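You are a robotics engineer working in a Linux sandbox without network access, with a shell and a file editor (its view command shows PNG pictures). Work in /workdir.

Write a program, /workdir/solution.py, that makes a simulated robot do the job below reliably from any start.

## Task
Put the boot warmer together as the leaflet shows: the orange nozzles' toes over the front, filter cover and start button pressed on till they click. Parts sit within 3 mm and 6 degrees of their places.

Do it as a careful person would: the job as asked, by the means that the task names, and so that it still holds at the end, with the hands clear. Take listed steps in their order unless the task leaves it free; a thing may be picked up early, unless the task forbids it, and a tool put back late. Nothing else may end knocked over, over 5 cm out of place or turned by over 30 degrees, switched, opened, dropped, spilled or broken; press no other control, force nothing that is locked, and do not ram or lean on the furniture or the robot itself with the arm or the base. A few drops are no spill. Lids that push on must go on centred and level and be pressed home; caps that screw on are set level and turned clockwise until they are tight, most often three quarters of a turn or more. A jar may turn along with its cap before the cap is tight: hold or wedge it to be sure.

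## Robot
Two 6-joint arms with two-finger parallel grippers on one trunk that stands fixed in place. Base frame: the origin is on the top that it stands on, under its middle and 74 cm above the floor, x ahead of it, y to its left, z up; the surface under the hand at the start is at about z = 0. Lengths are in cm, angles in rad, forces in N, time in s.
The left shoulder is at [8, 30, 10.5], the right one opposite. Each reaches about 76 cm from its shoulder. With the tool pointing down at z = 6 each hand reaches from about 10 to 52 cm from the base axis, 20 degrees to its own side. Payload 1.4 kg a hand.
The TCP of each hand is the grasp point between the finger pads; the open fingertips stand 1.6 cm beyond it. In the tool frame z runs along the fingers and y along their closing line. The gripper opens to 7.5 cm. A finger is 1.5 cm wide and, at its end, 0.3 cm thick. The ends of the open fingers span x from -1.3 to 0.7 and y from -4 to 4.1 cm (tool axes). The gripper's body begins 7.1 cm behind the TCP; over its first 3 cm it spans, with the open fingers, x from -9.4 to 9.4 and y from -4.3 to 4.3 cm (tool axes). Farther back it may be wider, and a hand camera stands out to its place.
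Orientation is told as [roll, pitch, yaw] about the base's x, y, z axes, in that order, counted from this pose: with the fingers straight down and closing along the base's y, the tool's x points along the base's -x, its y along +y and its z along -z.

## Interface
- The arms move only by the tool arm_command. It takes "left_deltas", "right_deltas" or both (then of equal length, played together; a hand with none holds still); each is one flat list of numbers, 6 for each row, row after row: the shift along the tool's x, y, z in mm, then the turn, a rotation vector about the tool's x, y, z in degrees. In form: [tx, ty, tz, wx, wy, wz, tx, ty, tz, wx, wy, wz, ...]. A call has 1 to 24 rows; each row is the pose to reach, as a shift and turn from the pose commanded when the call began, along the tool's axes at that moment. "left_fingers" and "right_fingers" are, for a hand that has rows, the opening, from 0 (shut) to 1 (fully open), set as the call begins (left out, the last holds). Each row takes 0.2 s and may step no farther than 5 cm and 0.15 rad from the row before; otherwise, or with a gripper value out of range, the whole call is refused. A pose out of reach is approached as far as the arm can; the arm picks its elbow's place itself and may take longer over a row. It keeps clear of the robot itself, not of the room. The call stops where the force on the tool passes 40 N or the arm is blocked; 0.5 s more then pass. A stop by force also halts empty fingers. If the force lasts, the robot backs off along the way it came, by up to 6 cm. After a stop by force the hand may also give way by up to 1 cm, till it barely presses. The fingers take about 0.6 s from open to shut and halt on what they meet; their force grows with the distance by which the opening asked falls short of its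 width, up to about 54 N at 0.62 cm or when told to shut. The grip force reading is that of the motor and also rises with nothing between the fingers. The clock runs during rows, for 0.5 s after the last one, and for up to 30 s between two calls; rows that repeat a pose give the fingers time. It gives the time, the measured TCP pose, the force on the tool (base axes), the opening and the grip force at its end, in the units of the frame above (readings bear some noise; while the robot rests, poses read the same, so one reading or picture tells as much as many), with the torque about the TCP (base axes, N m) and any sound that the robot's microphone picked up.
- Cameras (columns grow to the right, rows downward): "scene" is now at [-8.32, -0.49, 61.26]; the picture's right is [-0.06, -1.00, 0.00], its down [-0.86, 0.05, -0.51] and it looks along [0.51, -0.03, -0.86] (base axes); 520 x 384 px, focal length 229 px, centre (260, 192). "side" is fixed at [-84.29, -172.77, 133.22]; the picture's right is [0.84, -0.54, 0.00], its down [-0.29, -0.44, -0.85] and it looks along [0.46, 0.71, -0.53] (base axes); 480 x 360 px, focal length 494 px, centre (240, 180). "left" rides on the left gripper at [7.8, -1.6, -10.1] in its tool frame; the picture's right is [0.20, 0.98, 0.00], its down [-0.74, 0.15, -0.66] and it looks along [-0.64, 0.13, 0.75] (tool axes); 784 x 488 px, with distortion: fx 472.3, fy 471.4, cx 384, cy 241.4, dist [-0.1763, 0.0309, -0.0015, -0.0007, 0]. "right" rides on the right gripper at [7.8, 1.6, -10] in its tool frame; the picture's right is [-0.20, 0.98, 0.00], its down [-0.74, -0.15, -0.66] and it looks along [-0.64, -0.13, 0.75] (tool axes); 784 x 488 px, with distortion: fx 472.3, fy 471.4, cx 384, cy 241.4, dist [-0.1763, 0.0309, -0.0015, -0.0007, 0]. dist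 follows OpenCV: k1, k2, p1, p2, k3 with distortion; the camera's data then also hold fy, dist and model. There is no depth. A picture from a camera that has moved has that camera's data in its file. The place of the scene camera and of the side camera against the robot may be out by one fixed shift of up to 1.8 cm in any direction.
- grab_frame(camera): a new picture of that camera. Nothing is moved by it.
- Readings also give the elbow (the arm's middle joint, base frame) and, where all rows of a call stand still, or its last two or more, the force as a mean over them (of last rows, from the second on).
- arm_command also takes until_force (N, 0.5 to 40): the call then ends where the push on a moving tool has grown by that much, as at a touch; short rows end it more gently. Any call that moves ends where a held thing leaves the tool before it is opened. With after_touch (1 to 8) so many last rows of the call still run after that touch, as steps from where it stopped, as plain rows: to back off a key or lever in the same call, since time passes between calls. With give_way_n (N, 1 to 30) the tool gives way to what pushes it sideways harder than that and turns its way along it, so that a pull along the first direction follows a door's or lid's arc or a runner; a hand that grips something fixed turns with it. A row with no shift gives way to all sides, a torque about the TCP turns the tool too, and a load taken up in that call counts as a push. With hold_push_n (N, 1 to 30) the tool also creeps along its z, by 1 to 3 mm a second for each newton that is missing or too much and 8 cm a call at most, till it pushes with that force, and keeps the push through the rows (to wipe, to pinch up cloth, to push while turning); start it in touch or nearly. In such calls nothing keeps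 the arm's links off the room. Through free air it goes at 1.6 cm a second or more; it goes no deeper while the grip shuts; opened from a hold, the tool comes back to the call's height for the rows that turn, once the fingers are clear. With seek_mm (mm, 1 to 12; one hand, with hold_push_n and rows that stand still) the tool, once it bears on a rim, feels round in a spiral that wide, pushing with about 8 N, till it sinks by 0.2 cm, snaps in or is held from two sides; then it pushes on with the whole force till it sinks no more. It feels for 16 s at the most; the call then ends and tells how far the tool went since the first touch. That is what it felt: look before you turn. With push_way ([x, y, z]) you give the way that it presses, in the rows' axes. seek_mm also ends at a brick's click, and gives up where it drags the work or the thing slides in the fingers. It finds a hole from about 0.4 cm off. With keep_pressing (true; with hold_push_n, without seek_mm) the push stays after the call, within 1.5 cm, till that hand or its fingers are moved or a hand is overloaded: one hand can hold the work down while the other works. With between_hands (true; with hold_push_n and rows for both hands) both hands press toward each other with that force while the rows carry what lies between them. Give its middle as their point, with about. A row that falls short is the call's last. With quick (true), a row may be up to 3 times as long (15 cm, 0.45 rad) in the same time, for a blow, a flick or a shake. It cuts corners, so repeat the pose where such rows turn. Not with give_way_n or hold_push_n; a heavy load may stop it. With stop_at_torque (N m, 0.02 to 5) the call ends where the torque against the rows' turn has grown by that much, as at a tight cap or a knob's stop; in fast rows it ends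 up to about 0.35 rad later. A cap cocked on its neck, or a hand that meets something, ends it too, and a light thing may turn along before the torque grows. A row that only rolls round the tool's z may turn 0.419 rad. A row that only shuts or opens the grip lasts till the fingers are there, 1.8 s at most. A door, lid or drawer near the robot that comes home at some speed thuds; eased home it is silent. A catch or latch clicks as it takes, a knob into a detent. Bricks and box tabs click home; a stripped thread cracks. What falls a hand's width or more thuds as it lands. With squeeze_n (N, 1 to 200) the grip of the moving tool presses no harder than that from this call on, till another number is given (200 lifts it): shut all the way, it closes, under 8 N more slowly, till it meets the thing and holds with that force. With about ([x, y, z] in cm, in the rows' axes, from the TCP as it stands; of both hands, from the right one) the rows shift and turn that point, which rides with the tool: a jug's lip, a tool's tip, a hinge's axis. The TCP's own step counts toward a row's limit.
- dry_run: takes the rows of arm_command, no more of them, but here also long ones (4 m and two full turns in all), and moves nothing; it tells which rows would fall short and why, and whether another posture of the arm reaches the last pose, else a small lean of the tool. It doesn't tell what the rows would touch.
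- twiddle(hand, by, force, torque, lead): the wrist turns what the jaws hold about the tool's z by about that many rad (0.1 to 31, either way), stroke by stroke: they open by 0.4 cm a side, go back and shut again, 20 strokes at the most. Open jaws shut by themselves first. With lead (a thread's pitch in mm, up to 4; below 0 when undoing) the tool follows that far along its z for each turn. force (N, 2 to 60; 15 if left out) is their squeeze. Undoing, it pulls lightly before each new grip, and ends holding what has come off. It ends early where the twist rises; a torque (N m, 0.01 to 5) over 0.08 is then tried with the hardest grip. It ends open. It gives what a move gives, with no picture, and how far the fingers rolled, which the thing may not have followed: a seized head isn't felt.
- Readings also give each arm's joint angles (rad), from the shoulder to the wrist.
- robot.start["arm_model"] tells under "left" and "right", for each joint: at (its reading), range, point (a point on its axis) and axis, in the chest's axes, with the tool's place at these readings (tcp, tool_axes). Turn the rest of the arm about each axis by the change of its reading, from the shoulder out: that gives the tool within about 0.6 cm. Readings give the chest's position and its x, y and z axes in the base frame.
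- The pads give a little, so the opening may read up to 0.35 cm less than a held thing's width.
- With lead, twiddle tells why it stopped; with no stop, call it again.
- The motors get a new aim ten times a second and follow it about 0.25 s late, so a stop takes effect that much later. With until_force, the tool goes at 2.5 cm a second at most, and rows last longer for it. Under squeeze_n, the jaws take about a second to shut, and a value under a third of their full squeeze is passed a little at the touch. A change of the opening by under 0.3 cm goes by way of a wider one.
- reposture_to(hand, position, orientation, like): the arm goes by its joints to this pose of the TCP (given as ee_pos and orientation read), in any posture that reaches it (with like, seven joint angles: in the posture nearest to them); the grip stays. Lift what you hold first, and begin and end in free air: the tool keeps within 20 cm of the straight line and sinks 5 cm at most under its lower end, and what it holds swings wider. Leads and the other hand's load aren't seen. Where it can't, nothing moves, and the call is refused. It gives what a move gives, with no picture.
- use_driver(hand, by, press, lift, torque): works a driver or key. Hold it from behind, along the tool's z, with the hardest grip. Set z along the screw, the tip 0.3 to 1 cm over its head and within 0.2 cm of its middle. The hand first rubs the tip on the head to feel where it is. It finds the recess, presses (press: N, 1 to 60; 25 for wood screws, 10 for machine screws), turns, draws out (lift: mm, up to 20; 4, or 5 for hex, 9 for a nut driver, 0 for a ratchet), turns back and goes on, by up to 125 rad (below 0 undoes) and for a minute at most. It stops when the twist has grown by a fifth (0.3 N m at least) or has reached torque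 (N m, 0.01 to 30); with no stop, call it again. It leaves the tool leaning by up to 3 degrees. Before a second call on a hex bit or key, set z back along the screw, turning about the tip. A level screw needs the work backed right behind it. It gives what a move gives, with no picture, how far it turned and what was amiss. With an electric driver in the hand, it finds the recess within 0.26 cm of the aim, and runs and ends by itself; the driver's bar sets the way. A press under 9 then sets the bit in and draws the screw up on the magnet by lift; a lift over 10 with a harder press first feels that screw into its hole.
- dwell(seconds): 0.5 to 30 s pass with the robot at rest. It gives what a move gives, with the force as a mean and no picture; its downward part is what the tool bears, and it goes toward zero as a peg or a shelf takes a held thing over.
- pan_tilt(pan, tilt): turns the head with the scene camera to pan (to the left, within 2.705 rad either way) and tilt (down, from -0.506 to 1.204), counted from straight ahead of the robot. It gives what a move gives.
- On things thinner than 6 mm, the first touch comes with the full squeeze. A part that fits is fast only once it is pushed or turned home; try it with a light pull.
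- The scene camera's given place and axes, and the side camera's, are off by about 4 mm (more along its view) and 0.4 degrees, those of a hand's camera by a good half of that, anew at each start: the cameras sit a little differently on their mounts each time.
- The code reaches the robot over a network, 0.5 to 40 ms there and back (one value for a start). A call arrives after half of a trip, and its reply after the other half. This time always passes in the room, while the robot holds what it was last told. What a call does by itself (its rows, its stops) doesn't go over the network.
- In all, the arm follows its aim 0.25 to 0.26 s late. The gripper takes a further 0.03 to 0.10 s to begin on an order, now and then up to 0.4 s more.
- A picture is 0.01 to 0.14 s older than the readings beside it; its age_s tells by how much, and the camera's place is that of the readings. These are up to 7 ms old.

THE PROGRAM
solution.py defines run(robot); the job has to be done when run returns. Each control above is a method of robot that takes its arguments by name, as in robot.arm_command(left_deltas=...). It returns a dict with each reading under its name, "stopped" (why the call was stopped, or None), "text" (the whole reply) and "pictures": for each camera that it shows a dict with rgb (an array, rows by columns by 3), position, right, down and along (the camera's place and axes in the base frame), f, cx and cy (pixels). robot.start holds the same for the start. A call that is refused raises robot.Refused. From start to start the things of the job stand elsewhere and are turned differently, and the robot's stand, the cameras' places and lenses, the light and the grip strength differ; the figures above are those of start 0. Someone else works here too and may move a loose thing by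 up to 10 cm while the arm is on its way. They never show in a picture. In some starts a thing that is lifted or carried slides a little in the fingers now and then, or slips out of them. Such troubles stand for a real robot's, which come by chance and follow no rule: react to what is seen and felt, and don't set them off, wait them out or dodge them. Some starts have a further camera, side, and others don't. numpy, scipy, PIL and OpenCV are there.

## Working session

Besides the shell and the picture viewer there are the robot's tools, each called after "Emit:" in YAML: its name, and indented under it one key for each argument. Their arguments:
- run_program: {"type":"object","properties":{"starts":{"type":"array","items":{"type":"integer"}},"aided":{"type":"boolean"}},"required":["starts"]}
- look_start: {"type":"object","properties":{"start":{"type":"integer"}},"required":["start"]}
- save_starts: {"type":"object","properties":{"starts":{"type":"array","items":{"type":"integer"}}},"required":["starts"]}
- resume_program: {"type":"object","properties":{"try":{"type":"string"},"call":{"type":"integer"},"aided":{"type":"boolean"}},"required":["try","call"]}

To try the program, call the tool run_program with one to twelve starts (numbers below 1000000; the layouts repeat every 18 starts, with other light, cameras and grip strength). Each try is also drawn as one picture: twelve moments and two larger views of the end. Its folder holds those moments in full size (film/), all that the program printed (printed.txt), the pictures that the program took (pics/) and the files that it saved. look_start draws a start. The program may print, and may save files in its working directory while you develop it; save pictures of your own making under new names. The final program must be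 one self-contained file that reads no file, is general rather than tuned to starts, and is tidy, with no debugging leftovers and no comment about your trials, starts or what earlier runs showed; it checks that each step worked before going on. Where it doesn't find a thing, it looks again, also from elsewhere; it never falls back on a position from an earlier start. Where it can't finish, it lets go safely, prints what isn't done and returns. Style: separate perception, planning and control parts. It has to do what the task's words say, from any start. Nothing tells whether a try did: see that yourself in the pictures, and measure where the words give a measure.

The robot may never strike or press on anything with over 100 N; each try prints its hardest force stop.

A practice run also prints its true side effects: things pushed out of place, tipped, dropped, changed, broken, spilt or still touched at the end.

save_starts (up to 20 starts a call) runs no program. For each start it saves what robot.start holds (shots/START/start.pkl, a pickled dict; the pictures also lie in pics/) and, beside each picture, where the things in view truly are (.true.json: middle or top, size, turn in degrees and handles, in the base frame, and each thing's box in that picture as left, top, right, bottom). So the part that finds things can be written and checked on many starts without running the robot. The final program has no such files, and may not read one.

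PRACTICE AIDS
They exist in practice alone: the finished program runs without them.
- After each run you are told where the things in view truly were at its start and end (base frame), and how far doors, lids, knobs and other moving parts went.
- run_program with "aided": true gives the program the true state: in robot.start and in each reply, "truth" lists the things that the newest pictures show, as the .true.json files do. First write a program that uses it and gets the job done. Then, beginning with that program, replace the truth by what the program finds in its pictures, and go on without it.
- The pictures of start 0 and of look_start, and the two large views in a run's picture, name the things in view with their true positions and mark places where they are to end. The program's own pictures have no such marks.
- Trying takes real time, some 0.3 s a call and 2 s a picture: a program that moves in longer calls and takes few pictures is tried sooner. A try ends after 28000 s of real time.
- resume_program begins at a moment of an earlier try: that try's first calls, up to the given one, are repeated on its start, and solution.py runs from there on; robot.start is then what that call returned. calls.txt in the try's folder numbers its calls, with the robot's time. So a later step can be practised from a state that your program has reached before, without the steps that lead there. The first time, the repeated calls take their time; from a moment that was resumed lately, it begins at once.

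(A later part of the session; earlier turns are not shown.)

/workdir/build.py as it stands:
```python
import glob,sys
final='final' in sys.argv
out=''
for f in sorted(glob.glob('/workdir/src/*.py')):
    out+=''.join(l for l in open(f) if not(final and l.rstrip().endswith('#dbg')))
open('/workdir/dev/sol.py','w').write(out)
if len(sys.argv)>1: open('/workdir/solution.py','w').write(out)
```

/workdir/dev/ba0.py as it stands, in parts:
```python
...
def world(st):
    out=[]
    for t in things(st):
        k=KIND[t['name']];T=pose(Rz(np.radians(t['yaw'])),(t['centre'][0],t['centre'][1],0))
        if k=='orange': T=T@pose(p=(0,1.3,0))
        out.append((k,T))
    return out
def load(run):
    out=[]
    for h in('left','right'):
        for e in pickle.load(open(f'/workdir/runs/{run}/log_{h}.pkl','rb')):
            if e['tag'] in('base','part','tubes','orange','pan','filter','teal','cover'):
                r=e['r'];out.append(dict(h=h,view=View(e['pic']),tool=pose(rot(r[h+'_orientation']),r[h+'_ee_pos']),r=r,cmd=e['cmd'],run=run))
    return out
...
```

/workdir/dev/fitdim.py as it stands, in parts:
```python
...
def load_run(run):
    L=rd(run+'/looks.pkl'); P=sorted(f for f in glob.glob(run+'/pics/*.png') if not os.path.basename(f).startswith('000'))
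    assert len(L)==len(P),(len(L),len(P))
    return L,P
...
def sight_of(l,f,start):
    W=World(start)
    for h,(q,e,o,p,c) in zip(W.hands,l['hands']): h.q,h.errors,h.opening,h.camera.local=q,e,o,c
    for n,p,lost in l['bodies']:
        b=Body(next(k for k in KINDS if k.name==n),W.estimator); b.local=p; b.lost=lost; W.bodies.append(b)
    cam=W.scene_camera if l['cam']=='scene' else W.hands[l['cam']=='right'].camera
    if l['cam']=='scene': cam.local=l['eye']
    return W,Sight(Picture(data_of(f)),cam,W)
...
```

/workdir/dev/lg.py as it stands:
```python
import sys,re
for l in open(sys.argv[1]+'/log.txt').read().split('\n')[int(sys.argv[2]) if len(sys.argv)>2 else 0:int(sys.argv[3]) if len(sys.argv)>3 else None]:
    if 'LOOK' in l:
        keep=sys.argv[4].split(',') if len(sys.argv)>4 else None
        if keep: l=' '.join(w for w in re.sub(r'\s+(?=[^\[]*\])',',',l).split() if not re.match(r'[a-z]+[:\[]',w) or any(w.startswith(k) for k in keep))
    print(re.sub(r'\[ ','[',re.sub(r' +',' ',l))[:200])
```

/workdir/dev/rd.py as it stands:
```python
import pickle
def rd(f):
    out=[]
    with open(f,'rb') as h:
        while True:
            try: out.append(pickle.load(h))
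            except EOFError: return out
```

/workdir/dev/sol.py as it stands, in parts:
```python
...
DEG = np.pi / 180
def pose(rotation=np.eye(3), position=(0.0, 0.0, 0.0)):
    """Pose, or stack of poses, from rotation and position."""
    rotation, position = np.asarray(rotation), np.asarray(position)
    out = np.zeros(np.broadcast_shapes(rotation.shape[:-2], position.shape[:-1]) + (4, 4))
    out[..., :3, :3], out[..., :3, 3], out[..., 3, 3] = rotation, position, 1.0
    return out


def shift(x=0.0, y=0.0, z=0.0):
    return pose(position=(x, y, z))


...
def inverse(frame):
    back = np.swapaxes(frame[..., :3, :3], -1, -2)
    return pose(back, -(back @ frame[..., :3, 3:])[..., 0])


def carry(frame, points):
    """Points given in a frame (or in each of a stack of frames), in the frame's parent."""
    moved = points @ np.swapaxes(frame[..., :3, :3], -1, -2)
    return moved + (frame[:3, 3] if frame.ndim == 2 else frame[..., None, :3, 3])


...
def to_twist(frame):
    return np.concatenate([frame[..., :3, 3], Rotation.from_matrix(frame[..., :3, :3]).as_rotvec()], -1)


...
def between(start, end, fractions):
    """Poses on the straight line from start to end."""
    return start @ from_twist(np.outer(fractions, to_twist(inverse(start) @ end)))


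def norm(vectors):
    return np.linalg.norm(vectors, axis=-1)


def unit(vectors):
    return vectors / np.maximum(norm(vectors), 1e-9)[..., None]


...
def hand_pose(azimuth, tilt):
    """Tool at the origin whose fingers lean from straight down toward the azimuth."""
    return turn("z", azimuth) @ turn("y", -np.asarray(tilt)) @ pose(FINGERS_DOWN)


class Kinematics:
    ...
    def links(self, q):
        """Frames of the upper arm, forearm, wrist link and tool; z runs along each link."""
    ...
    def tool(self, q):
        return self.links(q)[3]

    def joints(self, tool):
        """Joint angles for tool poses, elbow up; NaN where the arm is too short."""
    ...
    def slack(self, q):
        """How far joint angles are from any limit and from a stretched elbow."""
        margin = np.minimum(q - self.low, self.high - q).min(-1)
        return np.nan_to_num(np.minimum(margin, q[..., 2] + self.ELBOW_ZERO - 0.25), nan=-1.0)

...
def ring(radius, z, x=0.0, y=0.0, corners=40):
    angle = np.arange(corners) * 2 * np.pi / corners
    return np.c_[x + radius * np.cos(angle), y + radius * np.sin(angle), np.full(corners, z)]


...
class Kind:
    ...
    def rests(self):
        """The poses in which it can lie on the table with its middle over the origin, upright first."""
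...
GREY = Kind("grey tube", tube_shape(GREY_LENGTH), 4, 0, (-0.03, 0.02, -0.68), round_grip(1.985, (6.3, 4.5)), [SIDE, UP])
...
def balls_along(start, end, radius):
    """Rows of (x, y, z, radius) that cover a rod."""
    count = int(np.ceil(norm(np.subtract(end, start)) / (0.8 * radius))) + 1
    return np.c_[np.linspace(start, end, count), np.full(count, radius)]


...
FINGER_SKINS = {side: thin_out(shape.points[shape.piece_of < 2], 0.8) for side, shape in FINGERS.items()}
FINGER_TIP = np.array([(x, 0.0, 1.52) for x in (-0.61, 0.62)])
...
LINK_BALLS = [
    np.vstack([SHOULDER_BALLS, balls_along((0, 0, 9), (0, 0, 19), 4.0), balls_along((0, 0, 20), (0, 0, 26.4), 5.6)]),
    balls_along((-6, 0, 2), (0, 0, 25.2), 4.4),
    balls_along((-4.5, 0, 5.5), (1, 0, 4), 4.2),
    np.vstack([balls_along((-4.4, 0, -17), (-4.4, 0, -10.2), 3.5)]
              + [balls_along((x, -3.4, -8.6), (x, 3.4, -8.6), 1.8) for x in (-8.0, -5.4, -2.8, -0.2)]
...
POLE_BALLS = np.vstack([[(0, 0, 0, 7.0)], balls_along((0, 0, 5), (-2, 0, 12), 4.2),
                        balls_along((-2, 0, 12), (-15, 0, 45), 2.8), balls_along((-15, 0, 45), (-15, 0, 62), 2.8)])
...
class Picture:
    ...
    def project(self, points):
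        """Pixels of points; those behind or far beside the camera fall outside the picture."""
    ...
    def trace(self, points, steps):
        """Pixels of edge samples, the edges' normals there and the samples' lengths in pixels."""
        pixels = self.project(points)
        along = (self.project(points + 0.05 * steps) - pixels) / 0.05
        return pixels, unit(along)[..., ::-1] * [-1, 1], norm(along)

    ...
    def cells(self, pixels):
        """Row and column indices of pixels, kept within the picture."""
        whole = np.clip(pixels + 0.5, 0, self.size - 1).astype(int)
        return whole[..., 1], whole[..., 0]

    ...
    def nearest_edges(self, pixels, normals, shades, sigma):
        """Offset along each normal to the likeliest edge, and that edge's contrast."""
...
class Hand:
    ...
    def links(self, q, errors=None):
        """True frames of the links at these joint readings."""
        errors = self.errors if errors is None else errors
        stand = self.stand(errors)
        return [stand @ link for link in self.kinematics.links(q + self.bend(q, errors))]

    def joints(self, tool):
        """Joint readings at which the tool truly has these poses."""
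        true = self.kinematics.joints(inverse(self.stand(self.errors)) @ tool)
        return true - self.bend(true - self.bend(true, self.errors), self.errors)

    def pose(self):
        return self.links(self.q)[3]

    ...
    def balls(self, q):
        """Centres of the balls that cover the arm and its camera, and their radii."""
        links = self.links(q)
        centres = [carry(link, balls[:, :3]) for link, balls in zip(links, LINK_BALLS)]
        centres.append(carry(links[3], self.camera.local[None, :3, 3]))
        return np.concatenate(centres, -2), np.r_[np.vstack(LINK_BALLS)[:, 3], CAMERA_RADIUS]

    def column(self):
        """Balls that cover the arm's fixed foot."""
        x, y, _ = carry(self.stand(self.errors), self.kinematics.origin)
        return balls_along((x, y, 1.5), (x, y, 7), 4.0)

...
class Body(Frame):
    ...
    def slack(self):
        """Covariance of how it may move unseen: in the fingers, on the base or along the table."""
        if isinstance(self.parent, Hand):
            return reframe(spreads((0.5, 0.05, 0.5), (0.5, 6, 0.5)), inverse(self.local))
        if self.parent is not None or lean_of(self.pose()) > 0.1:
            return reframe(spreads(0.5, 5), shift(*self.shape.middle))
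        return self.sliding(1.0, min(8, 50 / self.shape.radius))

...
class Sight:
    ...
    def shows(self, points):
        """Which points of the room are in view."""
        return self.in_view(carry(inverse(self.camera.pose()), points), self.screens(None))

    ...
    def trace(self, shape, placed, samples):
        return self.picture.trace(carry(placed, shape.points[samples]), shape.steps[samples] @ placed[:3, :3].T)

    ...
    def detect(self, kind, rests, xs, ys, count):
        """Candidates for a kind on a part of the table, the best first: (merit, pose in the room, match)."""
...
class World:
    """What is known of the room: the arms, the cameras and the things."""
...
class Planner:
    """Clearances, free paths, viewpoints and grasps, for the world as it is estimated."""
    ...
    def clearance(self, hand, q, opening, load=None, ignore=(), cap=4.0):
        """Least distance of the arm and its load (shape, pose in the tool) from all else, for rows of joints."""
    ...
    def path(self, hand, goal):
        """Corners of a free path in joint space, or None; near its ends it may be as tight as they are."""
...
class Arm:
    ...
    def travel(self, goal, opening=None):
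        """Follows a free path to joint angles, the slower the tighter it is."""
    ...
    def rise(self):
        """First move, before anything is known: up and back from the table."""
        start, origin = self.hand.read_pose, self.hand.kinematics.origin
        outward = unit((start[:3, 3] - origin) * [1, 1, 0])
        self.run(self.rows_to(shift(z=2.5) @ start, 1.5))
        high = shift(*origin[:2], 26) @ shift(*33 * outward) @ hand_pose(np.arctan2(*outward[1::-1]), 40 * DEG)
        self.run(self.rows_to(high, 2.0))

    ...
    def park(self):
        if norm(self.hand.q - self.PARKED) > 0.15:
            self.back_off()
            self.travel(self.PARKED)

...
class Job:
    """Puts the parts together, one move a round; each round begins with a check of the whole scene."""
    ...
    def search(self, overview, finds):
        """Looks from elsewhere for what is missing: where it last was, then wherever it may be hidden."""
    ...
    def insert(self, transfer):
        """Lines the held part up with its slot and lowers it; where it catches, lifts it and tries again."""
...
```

```bash
cd /workdir && python3 dev/lg.py runs/013_start100 8 56 | grep -v " lag " | cut -c1-210; python3 dev/lg.py runs/013_start100 108 112; grep -m1 -A0 "LOOK 29 " runs/013_start100/log.txt | cut -c1-50
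```

```text
FOUND base[32. 14.4 3.4]t0 leafl[62.9 21.9 12.5]t0 pan[24.9 38.6 0.8]t0 teal[47.4 -5.3 3.4]t0 teal[47.2 47.2 3.4]t0 butto[17.1 50.3 0.8]t0 orang[31.1 -13.3 3.2]t0 grey[46.1 -12.2 5.1]t0 cedar[59.7 -5.
#9 LOOK 1 left teal:0.99/0.5 | err base[0.44 0.99 -0.15]t0/0.0 pan[-2.72 1.14 -0.02]t0/0.0 grey[4.57 -55.61 -0.05]t0/0.0 grey[0.11 -74.41 -0.05]t0/0.0 black[34.73 -77.76 -0.05]t0/0.0
FOUND grey[45.9 63.1 5.2]t0 MISSING ['grey tube', 'black tube']
#12 LOOK 2 right base:0.99/0.1 cover:0.95/0.6 orang:0.97/0.2 grey:0.96/0.6 black:0.93/1.0 teal:0.92/1.0 air:0.89/0.3 | err base[0.46 0.72 -0.15]t0/0.0 pan[-2.71 0.86 -0.02]t0/0.0 grey[38.34 14.53 -0.0
FOUND MISSING ['grey tube', 'black tube']
#16 LOOK 3 left cover:0.53/0.1 | err base[0.46 0.72 -0.15]t0/0.0 pan[-2.71 0.86 -0.02]t0/0.0 grey[38.34 14.53 -0.05]t0/0.0 black[34.66 -77.93 -0.05]t0/0.0
FOUND MISSING ['grey tube', 'black tube']
#21 LOOK 4 right base:0.69/0.1 pan:0.78/1.0* orang:0.42/0.9 grey:0.78/1.0 teal:0.10/0.6 butto:0.89/1.0 | err base[-0.21 0.17 -0.16]t0/0.2 grey[39.21 14. -0.05]t0/0.0 black[34.23 -78.34 -0.05]t0/0.0 LO
FOUND black[14. 55.6 3.7]t0 MISSING ['orange nozzle', 'teal nozzle', 'grey tube']
#26 LOOK 5 right base:0.62/0.1 pan:0.83/0.9 orang:0.51/1.0? grey:0.88/1.0* black:0.87/1.0* butto:0.95/1.0* | err base[-0.19 0.14 -0.16]t0/0.2 grey[38.43 13.49 -0.04]t0/0.1 LOST:teal LOST:orang
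FOUND grey[7.8 48.1 5.2]t0 MISSING ['orange nozzle', 'teal nozzle']
#30 LOOK 6 right base:0.22/0.4 pan:0.83/1.0* orang:0.84/1.0? black:0.18/0.8 grey:0.87/0.6 teal:1.00/1.0? butto:0.91/1.0 | err base[-0.38 0.31 -0.15]t0/0.1 LOST:black
FOUND teal[47. 46.1 3.4]t0 orang[28. 46.5 3.2]t0 MISSING ['black tube']
#33 LOOK 7 right base:0.50/0.1 pan:0.81/1.0 grey:0.68/0.6 orang:0.86/0.9 grey:0.89/1.0 black:0.93/1.0? teal:1.00/1.0 butto:1.00/1.0 | err base[-0.24 0.08 -0.15]t0/0.1
FOUND black[13.5 55. 3.6]t0 MISSING []
#35 LOOK 8 left base:0.87/0.8 grey:0.95/0.7 grey:0.96/1.0 cover:0.88/0.6 orang:0.83/0.8 teal:0.99/1.0 black:0.97/0.5 air:0.90/0.7 | err base[0.11 0.24 -0.16]t0/0.0
#37 LOOK 9 left fing:0.71/0.5 fing:0.60/0.6 pan:0.99/0.0 base:0.88/0.8 grey:0.96/1.0 grey:0.95/1.0 cover:0.90/0.3 orang:0.89/0.2 teal:0.99/0.7 black:0.93/0.6 cedar:0.39/1.0 | err base[0.08 0.35 -0.16]
#40 LOOK 10 right fing:0.72/0.5 fing:0.59/0.6 base:0.90/0.8* pan:0.87/0.8 teal:0.99/0.4* grey:0.43/0.1 air:0.82/0.5* grey:0.75/1.0 black:0.85/1.0 teal:0.99/1.0 butto:0.99/1.0 | err base[1.64 -0.09 -0.
#42 LOOK 11 right fing:0.54/0.7 fing:0.59/0.6 base:0.26/0.7 pan:0.66/0.6 orang:0.89/1.0 grey:0.63/0.3 teal:1.00/1.0 | err base[1.67 0.08 -0.15]t0/0.2 teal[2.13 0.32 -0.01]t0/0.0 air[2.17 0.05 -0.02]t0
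#44 LOOK 12 right fing:0.53/0.7 fing:0.66/0.6 base:0.24/0.7? pan:0.86/0.5 grey:0.91/1.0* teal:0.99/0.5 teal:0.98/0.8 air:0.85/1.0 | err base[1.84 0.28 -0.16]t0/0.2 pan[1.42 0.81 -0.07]t0/0.2 grey[2.44
#46 LOOK 13 scene fing:0.38/0.7 fing:0.61/0.6 base:0.92/1.0*? pan:0.78/0.8 grey:0.90/1.0 grey:0.51/0.1 cover:0.85/1.0 grey:0.95/1.0* orang:0.96/1.0 orang:0.96/1.0* grey:0.94/0.7 black:0.68/0.3 black:0
FOUND base[32.1 13.8 3.4]t0 cedar[59.8 -6. 1.6]t0 MISSING []
TRANSFER cedar cartridge right at [59.5 -6.3 -0. ] -> slot [30.2 7. 5.4] lean 0 tilt 50 wide 4.6 cost 1.1 real 238s
#93 201 r n20 [58.11 -12.11 6.95] lag [0.15 -0.31 -0.35] [-0.2 -0.4 -0.5] F [0 0 0] o4.59 g0 {'fingers': 0.61} 
#94 LOOK 28 right base:0.28/0.2 pan:0.72/0.2 teal:0.17/0.8 cedar:0.24/1.0 grey:0.17/0.7 orang:0.30/0.1 teal:0.25/1.0 | err base[0.55 0.46 -0.16]t0/0.1 LOST:teal LOST:teal LOST:cedar LOST:grey
SETBACK the cedar cartridge is not where it was
#96 LOOK 29 scene base:0.87/0.9 pan:0.89/0.7 grey:
```

```bash
cd /workdir && python3 build.py && cat > /tmp/b.py <<'E'
import sys,time; sys.path.insert(0,'/workdir/dev')
from fitdim import *
L,P=load_run('/workdir/runs/013_start104')
start=pickle.load(open('/workdir/shots/14/start.pkl','rb'))
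ims=[]
for n in (103,104,105,106):
    l=L[n]; W,s=sight_of(l,P[n],start); dbg.CAND.clear()
    p=np.array([[44,-49.7,2]])
    vis=s.shows(p); px=s.picture.project(carry(inverse(s.camera.pose()),p)); t=time.time()
    s.detect(GREY,GREY.rests(),*W.TABLE,16)
    print(n,l['cam'],vis,px,round(time.time()-t,1),[(np.round(c[1][:3,3],1),np.round(c[1][:3,2],1),np.round(c[2:],2)) for c in sorted(dbg.CAND,key=lambda c:-c[-1]) if norm(carry(c[1],GREY.shape.middle)-p[0])<6][:4])
    if n in(104,105):
        im=cv2.imread(P[n]); x,y=np.clip(px[0].astype(int),[100,80],[im.shape[1]-100,im.shape[0]-80]); ims.append(cv2.resize(im[y-80:y+80,x-100:x+100],None,fx=2.5,fy=2.5,interpolation=cv2.INTER_CUBIC))
cv2.imwrite('/workdir/v/a.png',cv2.hconcat(ims))
E
python3 /tmp/b.py
```

```text
103 right [ True] [[427.647 196.949]] 3.0 [(array([ 39.1, -48.3,   2. ]), array([ 1. , -0.3,  0. ]), array([0.96, 0.82, 0.72, 0.96])), (array([ 39.1, -48.3,   2. ]), array([ 1. , -0.3,  0. ]), array([0.95, 0.82, 0.72, 0.95])), (array([ 39.5, -48.4,   2. ]), array([ 1. , -0.3,  0. ]), array([0.81, 0.82, 0.73, 0.81])), (array([ 39.5, -48.4,   2. ]), array([ 1. , -0.3,  0. ]), array([0.81, 0.82, 0.73, 0.81]))]
104 scene [ True] [[389.747 135.967]] 1.3 [(array([ 47.6, -51.1,   2. ]), array([-1. ,  0.3,  0. ]), array([0.68, 1.  , 0.48, 0.63])), (array([ 39.2, -47. ,   2. ]), array([ 0.9, -0.4,  0. ]), array([0.51, 1.  , 0.58, 0.51]))]
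105 right [ True] [[454.27   50.122]] 1.6 [(array([ 38.8, -48.3,   2. ]), array([ 1. , -0.3,  0. ]), array([0.78, 0.9 , 0.09, 0.42])), (array([ 38.6, -48.2,   2. ]), array([ 1. , -0.3,  0. ]), array([0.78, 0.9 , 0.09, 0.42])), (array([ 39.4, -48.4,   2. ]), array([ 1. , -0.3,  0. ]), array([0.74, 0.92, 0.09, 0.4 ])), (array([ 47.2, -50.7,   2. ]), array([-1. ,  0.3,  0. ]), array([0.63, 0.74, 0.09, 0.34]))]
106 right [ True] [[475.066  10.861]] 1.2 [(array([ 41.1, -48.3,  10.3]), array([ 0., -0., -1.]), array([0.15, 0.52, 0.06, 0.06])), (array([ 44.2, -45.5,  10.3]), array([ 0., -0., -1.]), array([0.14, 0.49, 0.09, 0.06])), (array([ 43.8, -45.8,   0. ]), array([0., 0., 1.]), array([0.08, 0.72, 0.15, 0.05])), (array([ 42.7, -45.1,  10.3]), array([ 0., -0., -1.]), array([0.11, 0.43, 0.13, 0.05]))]
```

View /workdir/v/a.png

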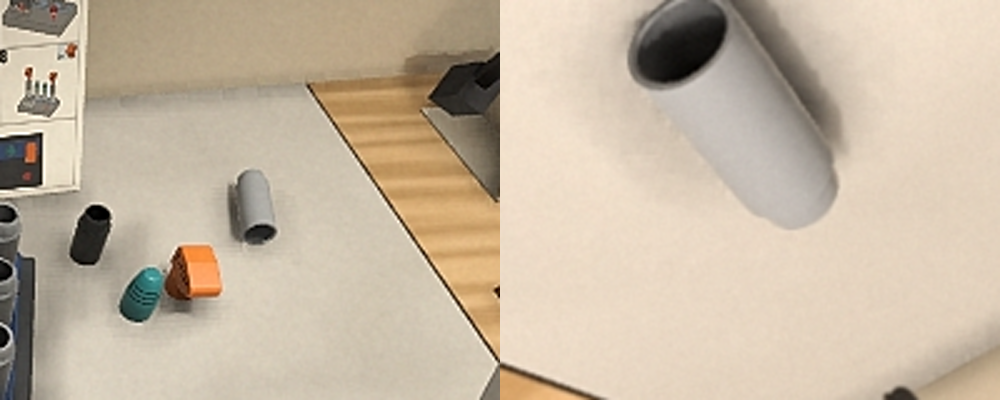

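```bash
cd /workdir && cat > /tmp/b.py <<'E'
import sys,time; sys.path.insert(0,'/workdir/dev')
from fitdim import *
L,P=load_run('/workdir/runs/013_start104')
start=pickle.load(open('/workdir/shots/14/start.pkl','rb'))
for n in (103,104,105):
    l=L[n]; W,s=sight_of(l,P[n],start); dbg.CAND.clear()
    c=s.detect(GREY,GREY.rests(),*W.TABLE,16)
    c=[x for x in c if norm(carry(x[1],GREY.shape.middle)-[44,-49.7,2])<3][0]
    pts=carry(c[2].pose,GREY.shape.middle+0.7*(GREY.shape.skin-GREY.shape.middle))
    print(n,np.percentile(s.colours[s.picture.cells(s.picture.project(pts))],[20,50,80],axis=0).T.round(2).tolist())
    if n==103:
        for r in (1.55,1.6,1.65,1.7,1.75,1.8):
            loop=ring(r,0); u,nn,_=s.picture.trace(carry(c[2].pose,loop),(np.roll(loop,-1,0)-loop)@c[2].pose[:3,:3].T)
            o,k=s.picture.nearest_edges(u,nn,np.zeros(40),2.0); print(r,np.median(o).round(2),np.median(k).round(2))
E
python3 /tmp/b.py
cat > dev/exp.py <<'E'
import pickle
def experiment(robot):
    job=Job(robot); rng=np.random.default_rng(1); out=[]
    for arm in job.arms.values(): arm.rise()
    for arm in job.arms.values(): arm.park()
    hand=job.world.hands[1]; arm=job.arms[hand]; K=hand.kinematics
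    arm.travel(np.array([0.5,-0.2,1.7,1.0,np.pi/2,0]))
    n=0
    while n<260:
        c=np.array([(0,0),(6,30),(6,-30)][rng.integers(3)]); a=rng.uniform(-2,2); r=rng.uniform(6,14)
        p=c+r*np.array([np.cos(a),np.sin(a)]); ahead=np.arctan2(*(p-K.origin[:2])[::-1])
        T=shift(*p,rng.uniform(1.8,7))@hand_pose(ahead+rng.uniform(-1.5,1.5),rng.uniform(-30,60)*DEG)
        S=shift(*(8*unit(p-c)),10)@T
        q=K.joints(between(S,T,np.linspace(0,1,23)))
        if not (K.slack(q)>0.05).all(): continue
        qs=np.linspace(hand.q,q[0],7)[1:]
        rows=np.concatenate([K.tool(qs),between(S,T,np.linspace(0,1,19)[1:])])
        tw=to_twist(inverse(arm.aim)@rows)*np.repeat([10,1/DEG],3)
        try: r=robot.dry_run(right_deltas=tw.ravel().tolist())
        except robot.Refused as e: print(str(e)[:100]); n+=1; continue
        n+=1; out.append((rows,r['text']))
    pickle.dump((out,[h.q for h in job.world.hands]),open('dry.pkl','wb'))
    print(out[0][1][:400]); print(out[1][1][:400])
E
python3 build.py dev
```

```text
103 [[-0.0, 0.01, 0.02], [-0.03, -0.01, 0.01], [-0.89, -0.82, -0.62]]
1.55 -0.38 0.14
1.6 -0.72 0.17
1.65 -0.63 0.16
1.7 -1.05 0.15
1.75 -0.1 0.12
1.8 0.9 0.1
104 [[-0.04, -0.03, -0.02], [0.03, 0.05, 0.06], [-0.58, -0.25, -0.07]]
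105 [[-0.09, -0.08, -0.07], [0.13, 0.14, 0.15], [-0.23, 0.01, 0.06]]
```

Emit:
run_program:
  starts: [7]
  aided: true

```text
start 7: the program ran to its end; ended at 15 s after 267 calls; force stops 0; side effects: none; picture: runs/014_start7/film.png
truly, at the start (base frame, cm): boot warmer base middle [35.8, 5.6, 3.6], turned -90.0 degrees; drip pan middle [37.6, 28.8, 0.8], turned 0.0 degrees; long grey tube middle [11.6, 12.7, 5.2], turned -112.0 degrees; long grey tube middle [25.9, 49.6, 5.2], turned -22.0 degrees; long grey tube middle [18.2, 3.5, 5.2], turned -48.0 degrees; long grey tube middle [10.7, -5.8, 5.2], turned -57.0 degrees; short black tube middle [46.0, 44.2, 3.7], turned 9.0 degrees; orange boot nozzle middle [17.6, 34.7, 3.2], turned -98.0 degrees; teal glove nozzle middle [45.6, 38.2, 3.4], turned -93.0 degrees; short black tube middle [49.1, -18.2, 3.7], turned 51.0 degrees; orange boot nozzle middle [29.8, -22.6, 3.2], turned -30.0 degrees; teal glove nozzle middle [40.2, -18.3, 3.4], turned 130.0 degrees; air filter middle [19.1, -15.8, 1.6], turned -73.0 degrees; cedar cartridge middle [21.5, -28.4, 1.6], turned 90.0 degrees; filter cover middle [37.7, -37.7, 1.9], turned -93.0 degrees; start button middle [33.5, 41.5, 0.9], turned 3.0 degrees
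truly, at the end (base frame, cm): boot warmer base middle [35.8, 5.6, 3.6], turned -90.0 degrees; drip pan middle [37.6, 28.8, 0.8], turned 0.0 degrees; long grey tube middle [11.6, 12.7, 5.2], turned -112.0 degrees; long grey tube middle [25.9, 49.6, 5.2], turned -22.0 degrees; long grey tube middle [18.2, 3.5, 5.2], turned -48.0 degrees; long grey tube middle [10.7, -5.8, 5.2], turned -57.0 degrees; short black tube middle [46.0, 44.2, 3.7], turned 9.0 degrees; orange boot nozzle middle [17.6, 34.7, 3.2], turned -98.0 degrees; teal glove nozzle middle [45.6, 38.2, 3.4], turned -93.0 degrees; short black tube middle [49.1, -18.2, 3.7], turned 51.0 degrees; orange boot nozzle middle [29.8, -22.6, 3.2], turned -30.0 degrees; teal glove nozzle middle [40.2, -18.3, 3.4], turned 130.0 degrees; air filter middle [19.1, -15.8, 1.6], turned -73.0 degrees; cedar cartridge middle [21.5, -28.4, 1.6], turned 90.0 degrees; filter cover middle [37.7, -37.7, 1.9], turned -93.0 degrees; start button middle [33.5, 41.5, 0.9], turned 3.0 degrees
right hand would fall short: row 21, 22, 23, 24 (row 21: the arm would meet the robot's body; short by 0.5 cm and 0.0 rad; no clear posture reaches the last pose from here)
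right hand would fall short: row 24 (row 24: the arm would meet the robot's body; short by 0.5 cm and 0.0 rad; no clear posture reaches the last pose from here; it does with the tool turned by [-0.192, 0.175, -0.035] rad about the base axes)
```

```bash
cd /workdir && rm dev/exp.py && cat > /tmp/d.py <<'E'
import sys,re; sys.path.insert(0,'/workdir/dev')
from sol import *
import pickle
np.set_printoptions(suppress=True,precision=1,linewidth=200)
out,qs=pickle.load(open('/workdir/runs/014_start7/dry.pkl','rb'))
W=World(pickle.load(open('/workdir/shots/7/start.pkl','rb')))
for h,q in zip(W.hands,qs): h.q=q; h.errors[:]=0
h,o=W.hands[1],W.hands[0]; PL=Planner(W)
def gaps(q):
    c,r=h.balls(q[None]); c=c[0]; up,fo,wr=np.cumsum([len(b) for b in LINK_BALLS[:3]])
    T=h.links(q)[3]; f=carry(T,np.vstack([np.vstack([s,FINGER_TIP])+(0,side*3.75,0) for side,s in FINGER_SKINS.items()]))
    ends=np.vstack([c[fo:],f]); er=np.r_[r[fo:],np.zeros(len(f))]
    g=lambda C,R,B:(cdist(C,B[:,:3])-B[:,3]-R[:,None]).min()
    ob=np.column_stack(o.balls(o.q))
    return np.array([g(ends,er,POLE_BALLS[:1]),g(ends,er,POLE_BALLS[1:]),g(ends,er,o.column()),g(ends,er,ob),g(ends,er,h.column()),g(ends,er,np.c_[c[:up],r[:up]]),g(c[:fo],r[:fo],POLE_BALLS)]),PL.clearance(h,q[None],7.5)[0]
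B=[];F=[]
for rows,t in out:
    m=re.search(r'\(row (\d+): ([^;]*)',t); q=h.kinematics.joints(rows)
    if m and 'body' in m.group(2) and int(m.group(1))>1: k=int(m.group(1))-1; g,c=gaps(q[k]); B.append((c,g,rows[k][:3,3],q[k]))
    elif not m: g,c=gaps(q[-1]); F.append((c,g))
print(len(B),len(F),'polefoot pole ocol oarm col ownupper arm-pole')
print('blocked, my clearance',np.percentile([b[0] for b in B],[10,25,50,75,90,100]),'free',np.percentile([f[0] for f in F],[0,5,10,25,50]))
for b in sorted(B,key=lambda b:-b[0])[:28]: print(round(b[0],1),b[1],b[2],b[3])
G=np.array([f[1] for f in F]); print('free min',np.sort(G,0)[:4])
E
python3 /tmp/d.py
```

```text
197 42 polefoot pole ocol oarm col ownupper arm-pole
blocked, my clearance [-1.7 -0.8 -0.3  0.7  1.4  3.9] free [-3.1 -1.5 -1.  -0.3  0.5]
3.9 [ 4.9  5.9  6.7  6.  29.6 18.7 11. ] [12.6 18.2  6. ] [ 1.4  0.4  1.8  0.2  1.5 -0.1]
3.5 [ 5.4  5.2  7.   4.5 29.4 18.  10.7] [10.  17.8  6.4] [ 1.5  0.4  1.6  0.5  1.5 -0.2]
3.2 [ 5.3  6.3 34.5 28.8  5.8  3.6 15.5] [  6.  -14.5   4.7] [ 1.3 -0.4  2.4  1.1  1.6  1.2]
3.2 [33.5 33.5 64.6 58.2  5.5  3.2 17.5] [  3.6 -44.4   6.3] [-1.5 -0.4  2.4  1.2  1.5 -1.1]
3.0 [32.8 33.8 61.7 58.3  6.2  3.  19. ] [  8.1 -43.2   4.6] [-1.6 -0.4  2.4  1.1  1.6  0.5]
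2.9 [ 6.5  6.5  6.4  3.9 30.3 17.9 11.3] [10.5 18.5  6.3] [ 1.4  0.5  1.5  0.5  1.4 -0.2]
2.7 [ 8.7  9.9  4.7  3.  36.3 15.5 12.6] [ 7.2 17.3  6.9] [ 1.4  0.7  1.2  1.1  0.8 -1.4]
2.7 [ 9.2  6.7 34.4 27.6  5.   2.7 13.8] [ 11.3 -16.5   5.4] [ 1.5 -0.4  2.4  1.1  1.6 -1.1]
2.5 [32.9 34.2 64.  60.   4.8  2.3 20.8] [  8.6 -42.8   6.9] [-1.8 -0.3  2.4  1.2  1.4  0.8]
2.4 [30.8 30.4 61.3 55.4  6.   2.4 16.2] [  5.5 -43.8   7.1] [-1.5 -0.5  2.4  1.1  1.5 -0.8]
2.2 [32.9 33.7 62.  58.2  6.2  2.2 20.9] [  6.7 -42.9   4.6] [-1.7 -0.3  2.4  1.1  1.5  0.4]
1.9 [10.7 13.  38.1 35.4  4.   1.9 19.7] [ 10.4 -15.4   4.9] [ 0.8 -0.6  2.6  1.1  0.9 -1.4]
1.9 [ 4.9  4.9  3.5  2.2 33.5 18.4  9. ] [12.1 20.3  7.1] [1.5 0.5 1.6 0.4 1.8 0.3]
1.9 [ 2.9  5.  31.4 28.5  4.9  4.4 17. ] [11.5 -7.   3.4] [ 1.2 -0.6  2.7  0.3  1.4 -0.2]
1.7 [15.  16.7  3.5  3.9 38.  18.6 14.8] [14.4 24.6  4.9] [ 1.3  0.7  1.5  0.3  0.9 -0.6]
1.7 [13.  10.9 36.7 30.6  3.7  1.4 17.3] [ 12.3 -19.9   6.7] [ 1.3 -0.5  2.4  1.2  1.6 -0.8]
1.5 [31.7 32.9 61.5 56.8  4.   1.4 13.2] [ 11.3 -41.9   7.4] [-0.9 -0.6  2.4  1.3  2.   1.6]
1.5 [29.1 29.  60.  54.5  4.2  1.5 14. ] [  5.5 -42.6   6.8] [-1.6 -0.6  2.5  1.2  1.4 -0.9]
1.5 [24.5 24.  49.6 45.9  3.8  0.9 20.8] [ 18.1 -30.    8.1] [ 0.1 -0.6  2.4  1.3  1.4 -1.3]
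1.5 [ 6.1  3.  33.6 27.9  4.2  1.5 19.7] [ -1.9 -10.4  12.2] [ 1.7 -0.9  2.5  0.7  1.2 -0.3]
1.4 [27.9 28.9 54.6 52.3  2.7  1.2 17.4] [ 15.9 -36.    3.5] [-0.9 -0.4  2.5  1.1  1.5  0.8]
1.3 [18.6 16.6 42.  38.2  3.8  1.  19.8] [ 14.6 -21.7   8.5] [ 0.7 -0.6  2.4  1.3  1.3 -1.3]
1.2 [25.5 26.9 51.1 49.4  3.4  1.2 21. ] [ 18.2 -32.2   4.9] [-0.  -0.5  2.5  1.1  1.5 -0.9]
1.2 [11.5  9.3 38.  31.   3.4  0.6 17.5] [  8.  -18.5   7.8] [ 1.5 -0.6  2.4  1.3  1.4 -1.1]
1.2 [ 9.2  8.2 37.1 29.1  3.5  1.  14.6] [  2.  -18.6   7. ] [ 1.8 -0.6  2.4  1.2  1.7  1. ]
1.2 [28.8 29.7 55.9 52.5  3.3  0.7 16.6] [ 15.6 -35.8   8.4] [-0.4 -0.6  2.4  1.3  1.5 -1. ]
1.1 [28.1 29.2 54.2 51.9  3.1  0.6 20.3] [ 15.8 -35.7   7.1] [-0.2 -0.5  2.4  1.3  1.6 -0.9]
1.1 [ 4.5  1.4 26.1 18.2 12.6  7.4 10.3] [ 7.2 -6.1 10.3] [ 1.5 -0.1  2.   1.1  1.5 -0.3]
free min [[-2.1 -0.7  5.   0.5  2.4 -1.5  6.4]
 [-1.  -0.2  5.8  5.4  2.5 -0.8  6.5]
 [-0.5 -0.   7.2  7.2  2.8  0.7  7. ]
 [-0.3  0.1 12.4 11.2  3.   0.7  7.2]]
```

```bash
cd /workdir && cat >> /tmp/d.py <<'E'
print('-----')
def ends(q):
    c,r=h.balls(q[None]); c=c[0]; up,fo,wr=np.cumsum([len(b) for b in LINK_BALLS[:3]])
    T=h.links(q)[3]; f=carry(T,np.vstack([np.vstack([s,FINGER_TIP])+(0,side*3.75,0) for side,s in FINGER_SKINS.items()]))
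    return np.vstack([c[fo:],f]),np.r_[r[fo:],np.zeros(len(f))]
S=[]
for rows,t in out:
    m=re.search(r'\(row (\d+): ([^;]*)',t); q=h.kinematics.joints(rows)
    if m and 'body' in m.group(2) and int(m.group(1))>7:
        k=int(m.group(1))-1
        for j,bl in((k,1),(k-1,0)): S.append((bl,PL.clearance(h,q[j][None],7.5)[0],*ends(q[j]),gaps(q[j])[0]))
    elif not m: S.append((0,PL.clearance(h,q[-1][None],7.5)[0],*ends(q[-1]),gaps(q[-1])[0]))
bl=np.array([s[0] for s in S],bool); c0=np.array([s[1] for s in S])
for L_,z,r,top in itertools.product((7,9),(1,3),(3,4,5),(4.5,5.5)):
    Bs=np.vstack([np.vstack([balls_along((6,y-L_,z),(6,y+L_,z),r),balls_along((6,y,2),(6,y,7),top)]) for y in(30,-30)])
    g=np.array([(cdist(s[2],Bs[:,:3])-Bs[:,3]-s[3][:,None]).min() for s in S]); c=np.minimum(c0,g)
    print(L_,z,r,top,'blocked',np.percentile(c[bl],[50,75,90,100]),'free',np.percentile(c[~bl],[5,25,50]))
E
python3 /tmp/d.py | sed -n '/-----/,$p'
```

```text
-----
7 1 3 4.5 blocked [-0.2  0.7  1.4  3.1] free [-1.6 -0.3  0.4]
7 1 3 5.5 blocked [-0.2  0.7  1.4  3.1] free [-1.6 -0.3  0.4]
7 1 4 4.5 blocked [-0.2  0.6  1.2  2.1] free [-1.6 -0.3  0.3]
7 1 4 5.5 blocked [-0.2  0.6  1.2  2.1] free [-1.6 -0.3  0.3]
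7 1 5 4.5 blocked [-0.3  0.4  0.9  1.5] free [-1.6 -0.3  0.3]
7 1 5 5.5 blocked [-0.3  0.4  0.9  1.5] free [-1.6 -0.3  0.3]
7 3 3 4.5 blocked [-0.3  0.6  1.1  1.9] free [-1.6 -0.3  0.4]
7 3 3 5.5 blocked [-0.3  0.6  1.1  1.9] free [-1.6 -0.3  0.4]
7 3 4 4.5 blocked [-0.3  0.4  0.7  1.5] free [-1.6 -0.3  0.3]
7 3 4 5.5 blocked [-0.3  0.4  0.7  1.5] free [-1.6 -0.3  0.3]
7 3 5 4.5 blocked [-0.5 -0.   0.6  1.5] free [-1.7 -0.5  0. ]
7 3 5 5.5 blocked [-0.5 -0.   0.6  1.5] free [-1.7 -0.5  0. ]
9 1 3 4.5 blocked [-0.2  0.6  1.2  2.1] free [-1.6 -0.3  0.3]
9 1 3 5.5 blocked [-0.2  0.6  1.2  2.1] free [-1.6 -0.3  0.3]
9 1 4 4.5 blocked [-0.3  0.5  1.   1.7] free [-1.6 -0.3  0.3]
9 1 4 5.5 blocked [-0.3  0.5  1.   1.7] free [-1.6 -0.3  0.3]
9 1 5 4.5 blocked [-0.3  0.2  0.7  1.5] free [-1.7 -0.4  0.2]
9 1 5 5.5 blocked [-0.3  0.2  0.7  1.5] free [-1.7 -0.4  0.2]
9 3 3 4.5 blocked [-0.3  0.3  0.9  1.7] free [-1.6 -0.3  0.3]
9 3 3 5.5 blocked [-0.3  0.3  0.9  1.7] free [-1.6 -0.3  0.3]
9 3 4 4.5 blocked [-0.5  0.1  0.7  1.5] free [-1.7 -0.4  0.1]
9 3 4 5.5 blocked [-0.5  0.1  0.7  1.5] free [-1.7 -0.4  0.1]
9 3 5 4.5 blocked [-0.6 -0.   0.6  1.5] free [-2.3 -0.9 -0.1]
9 3 5 5.5 blocked [-0.6 -0.   0.6  1.5] free [-2.3 -0.9 -0.1]
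```

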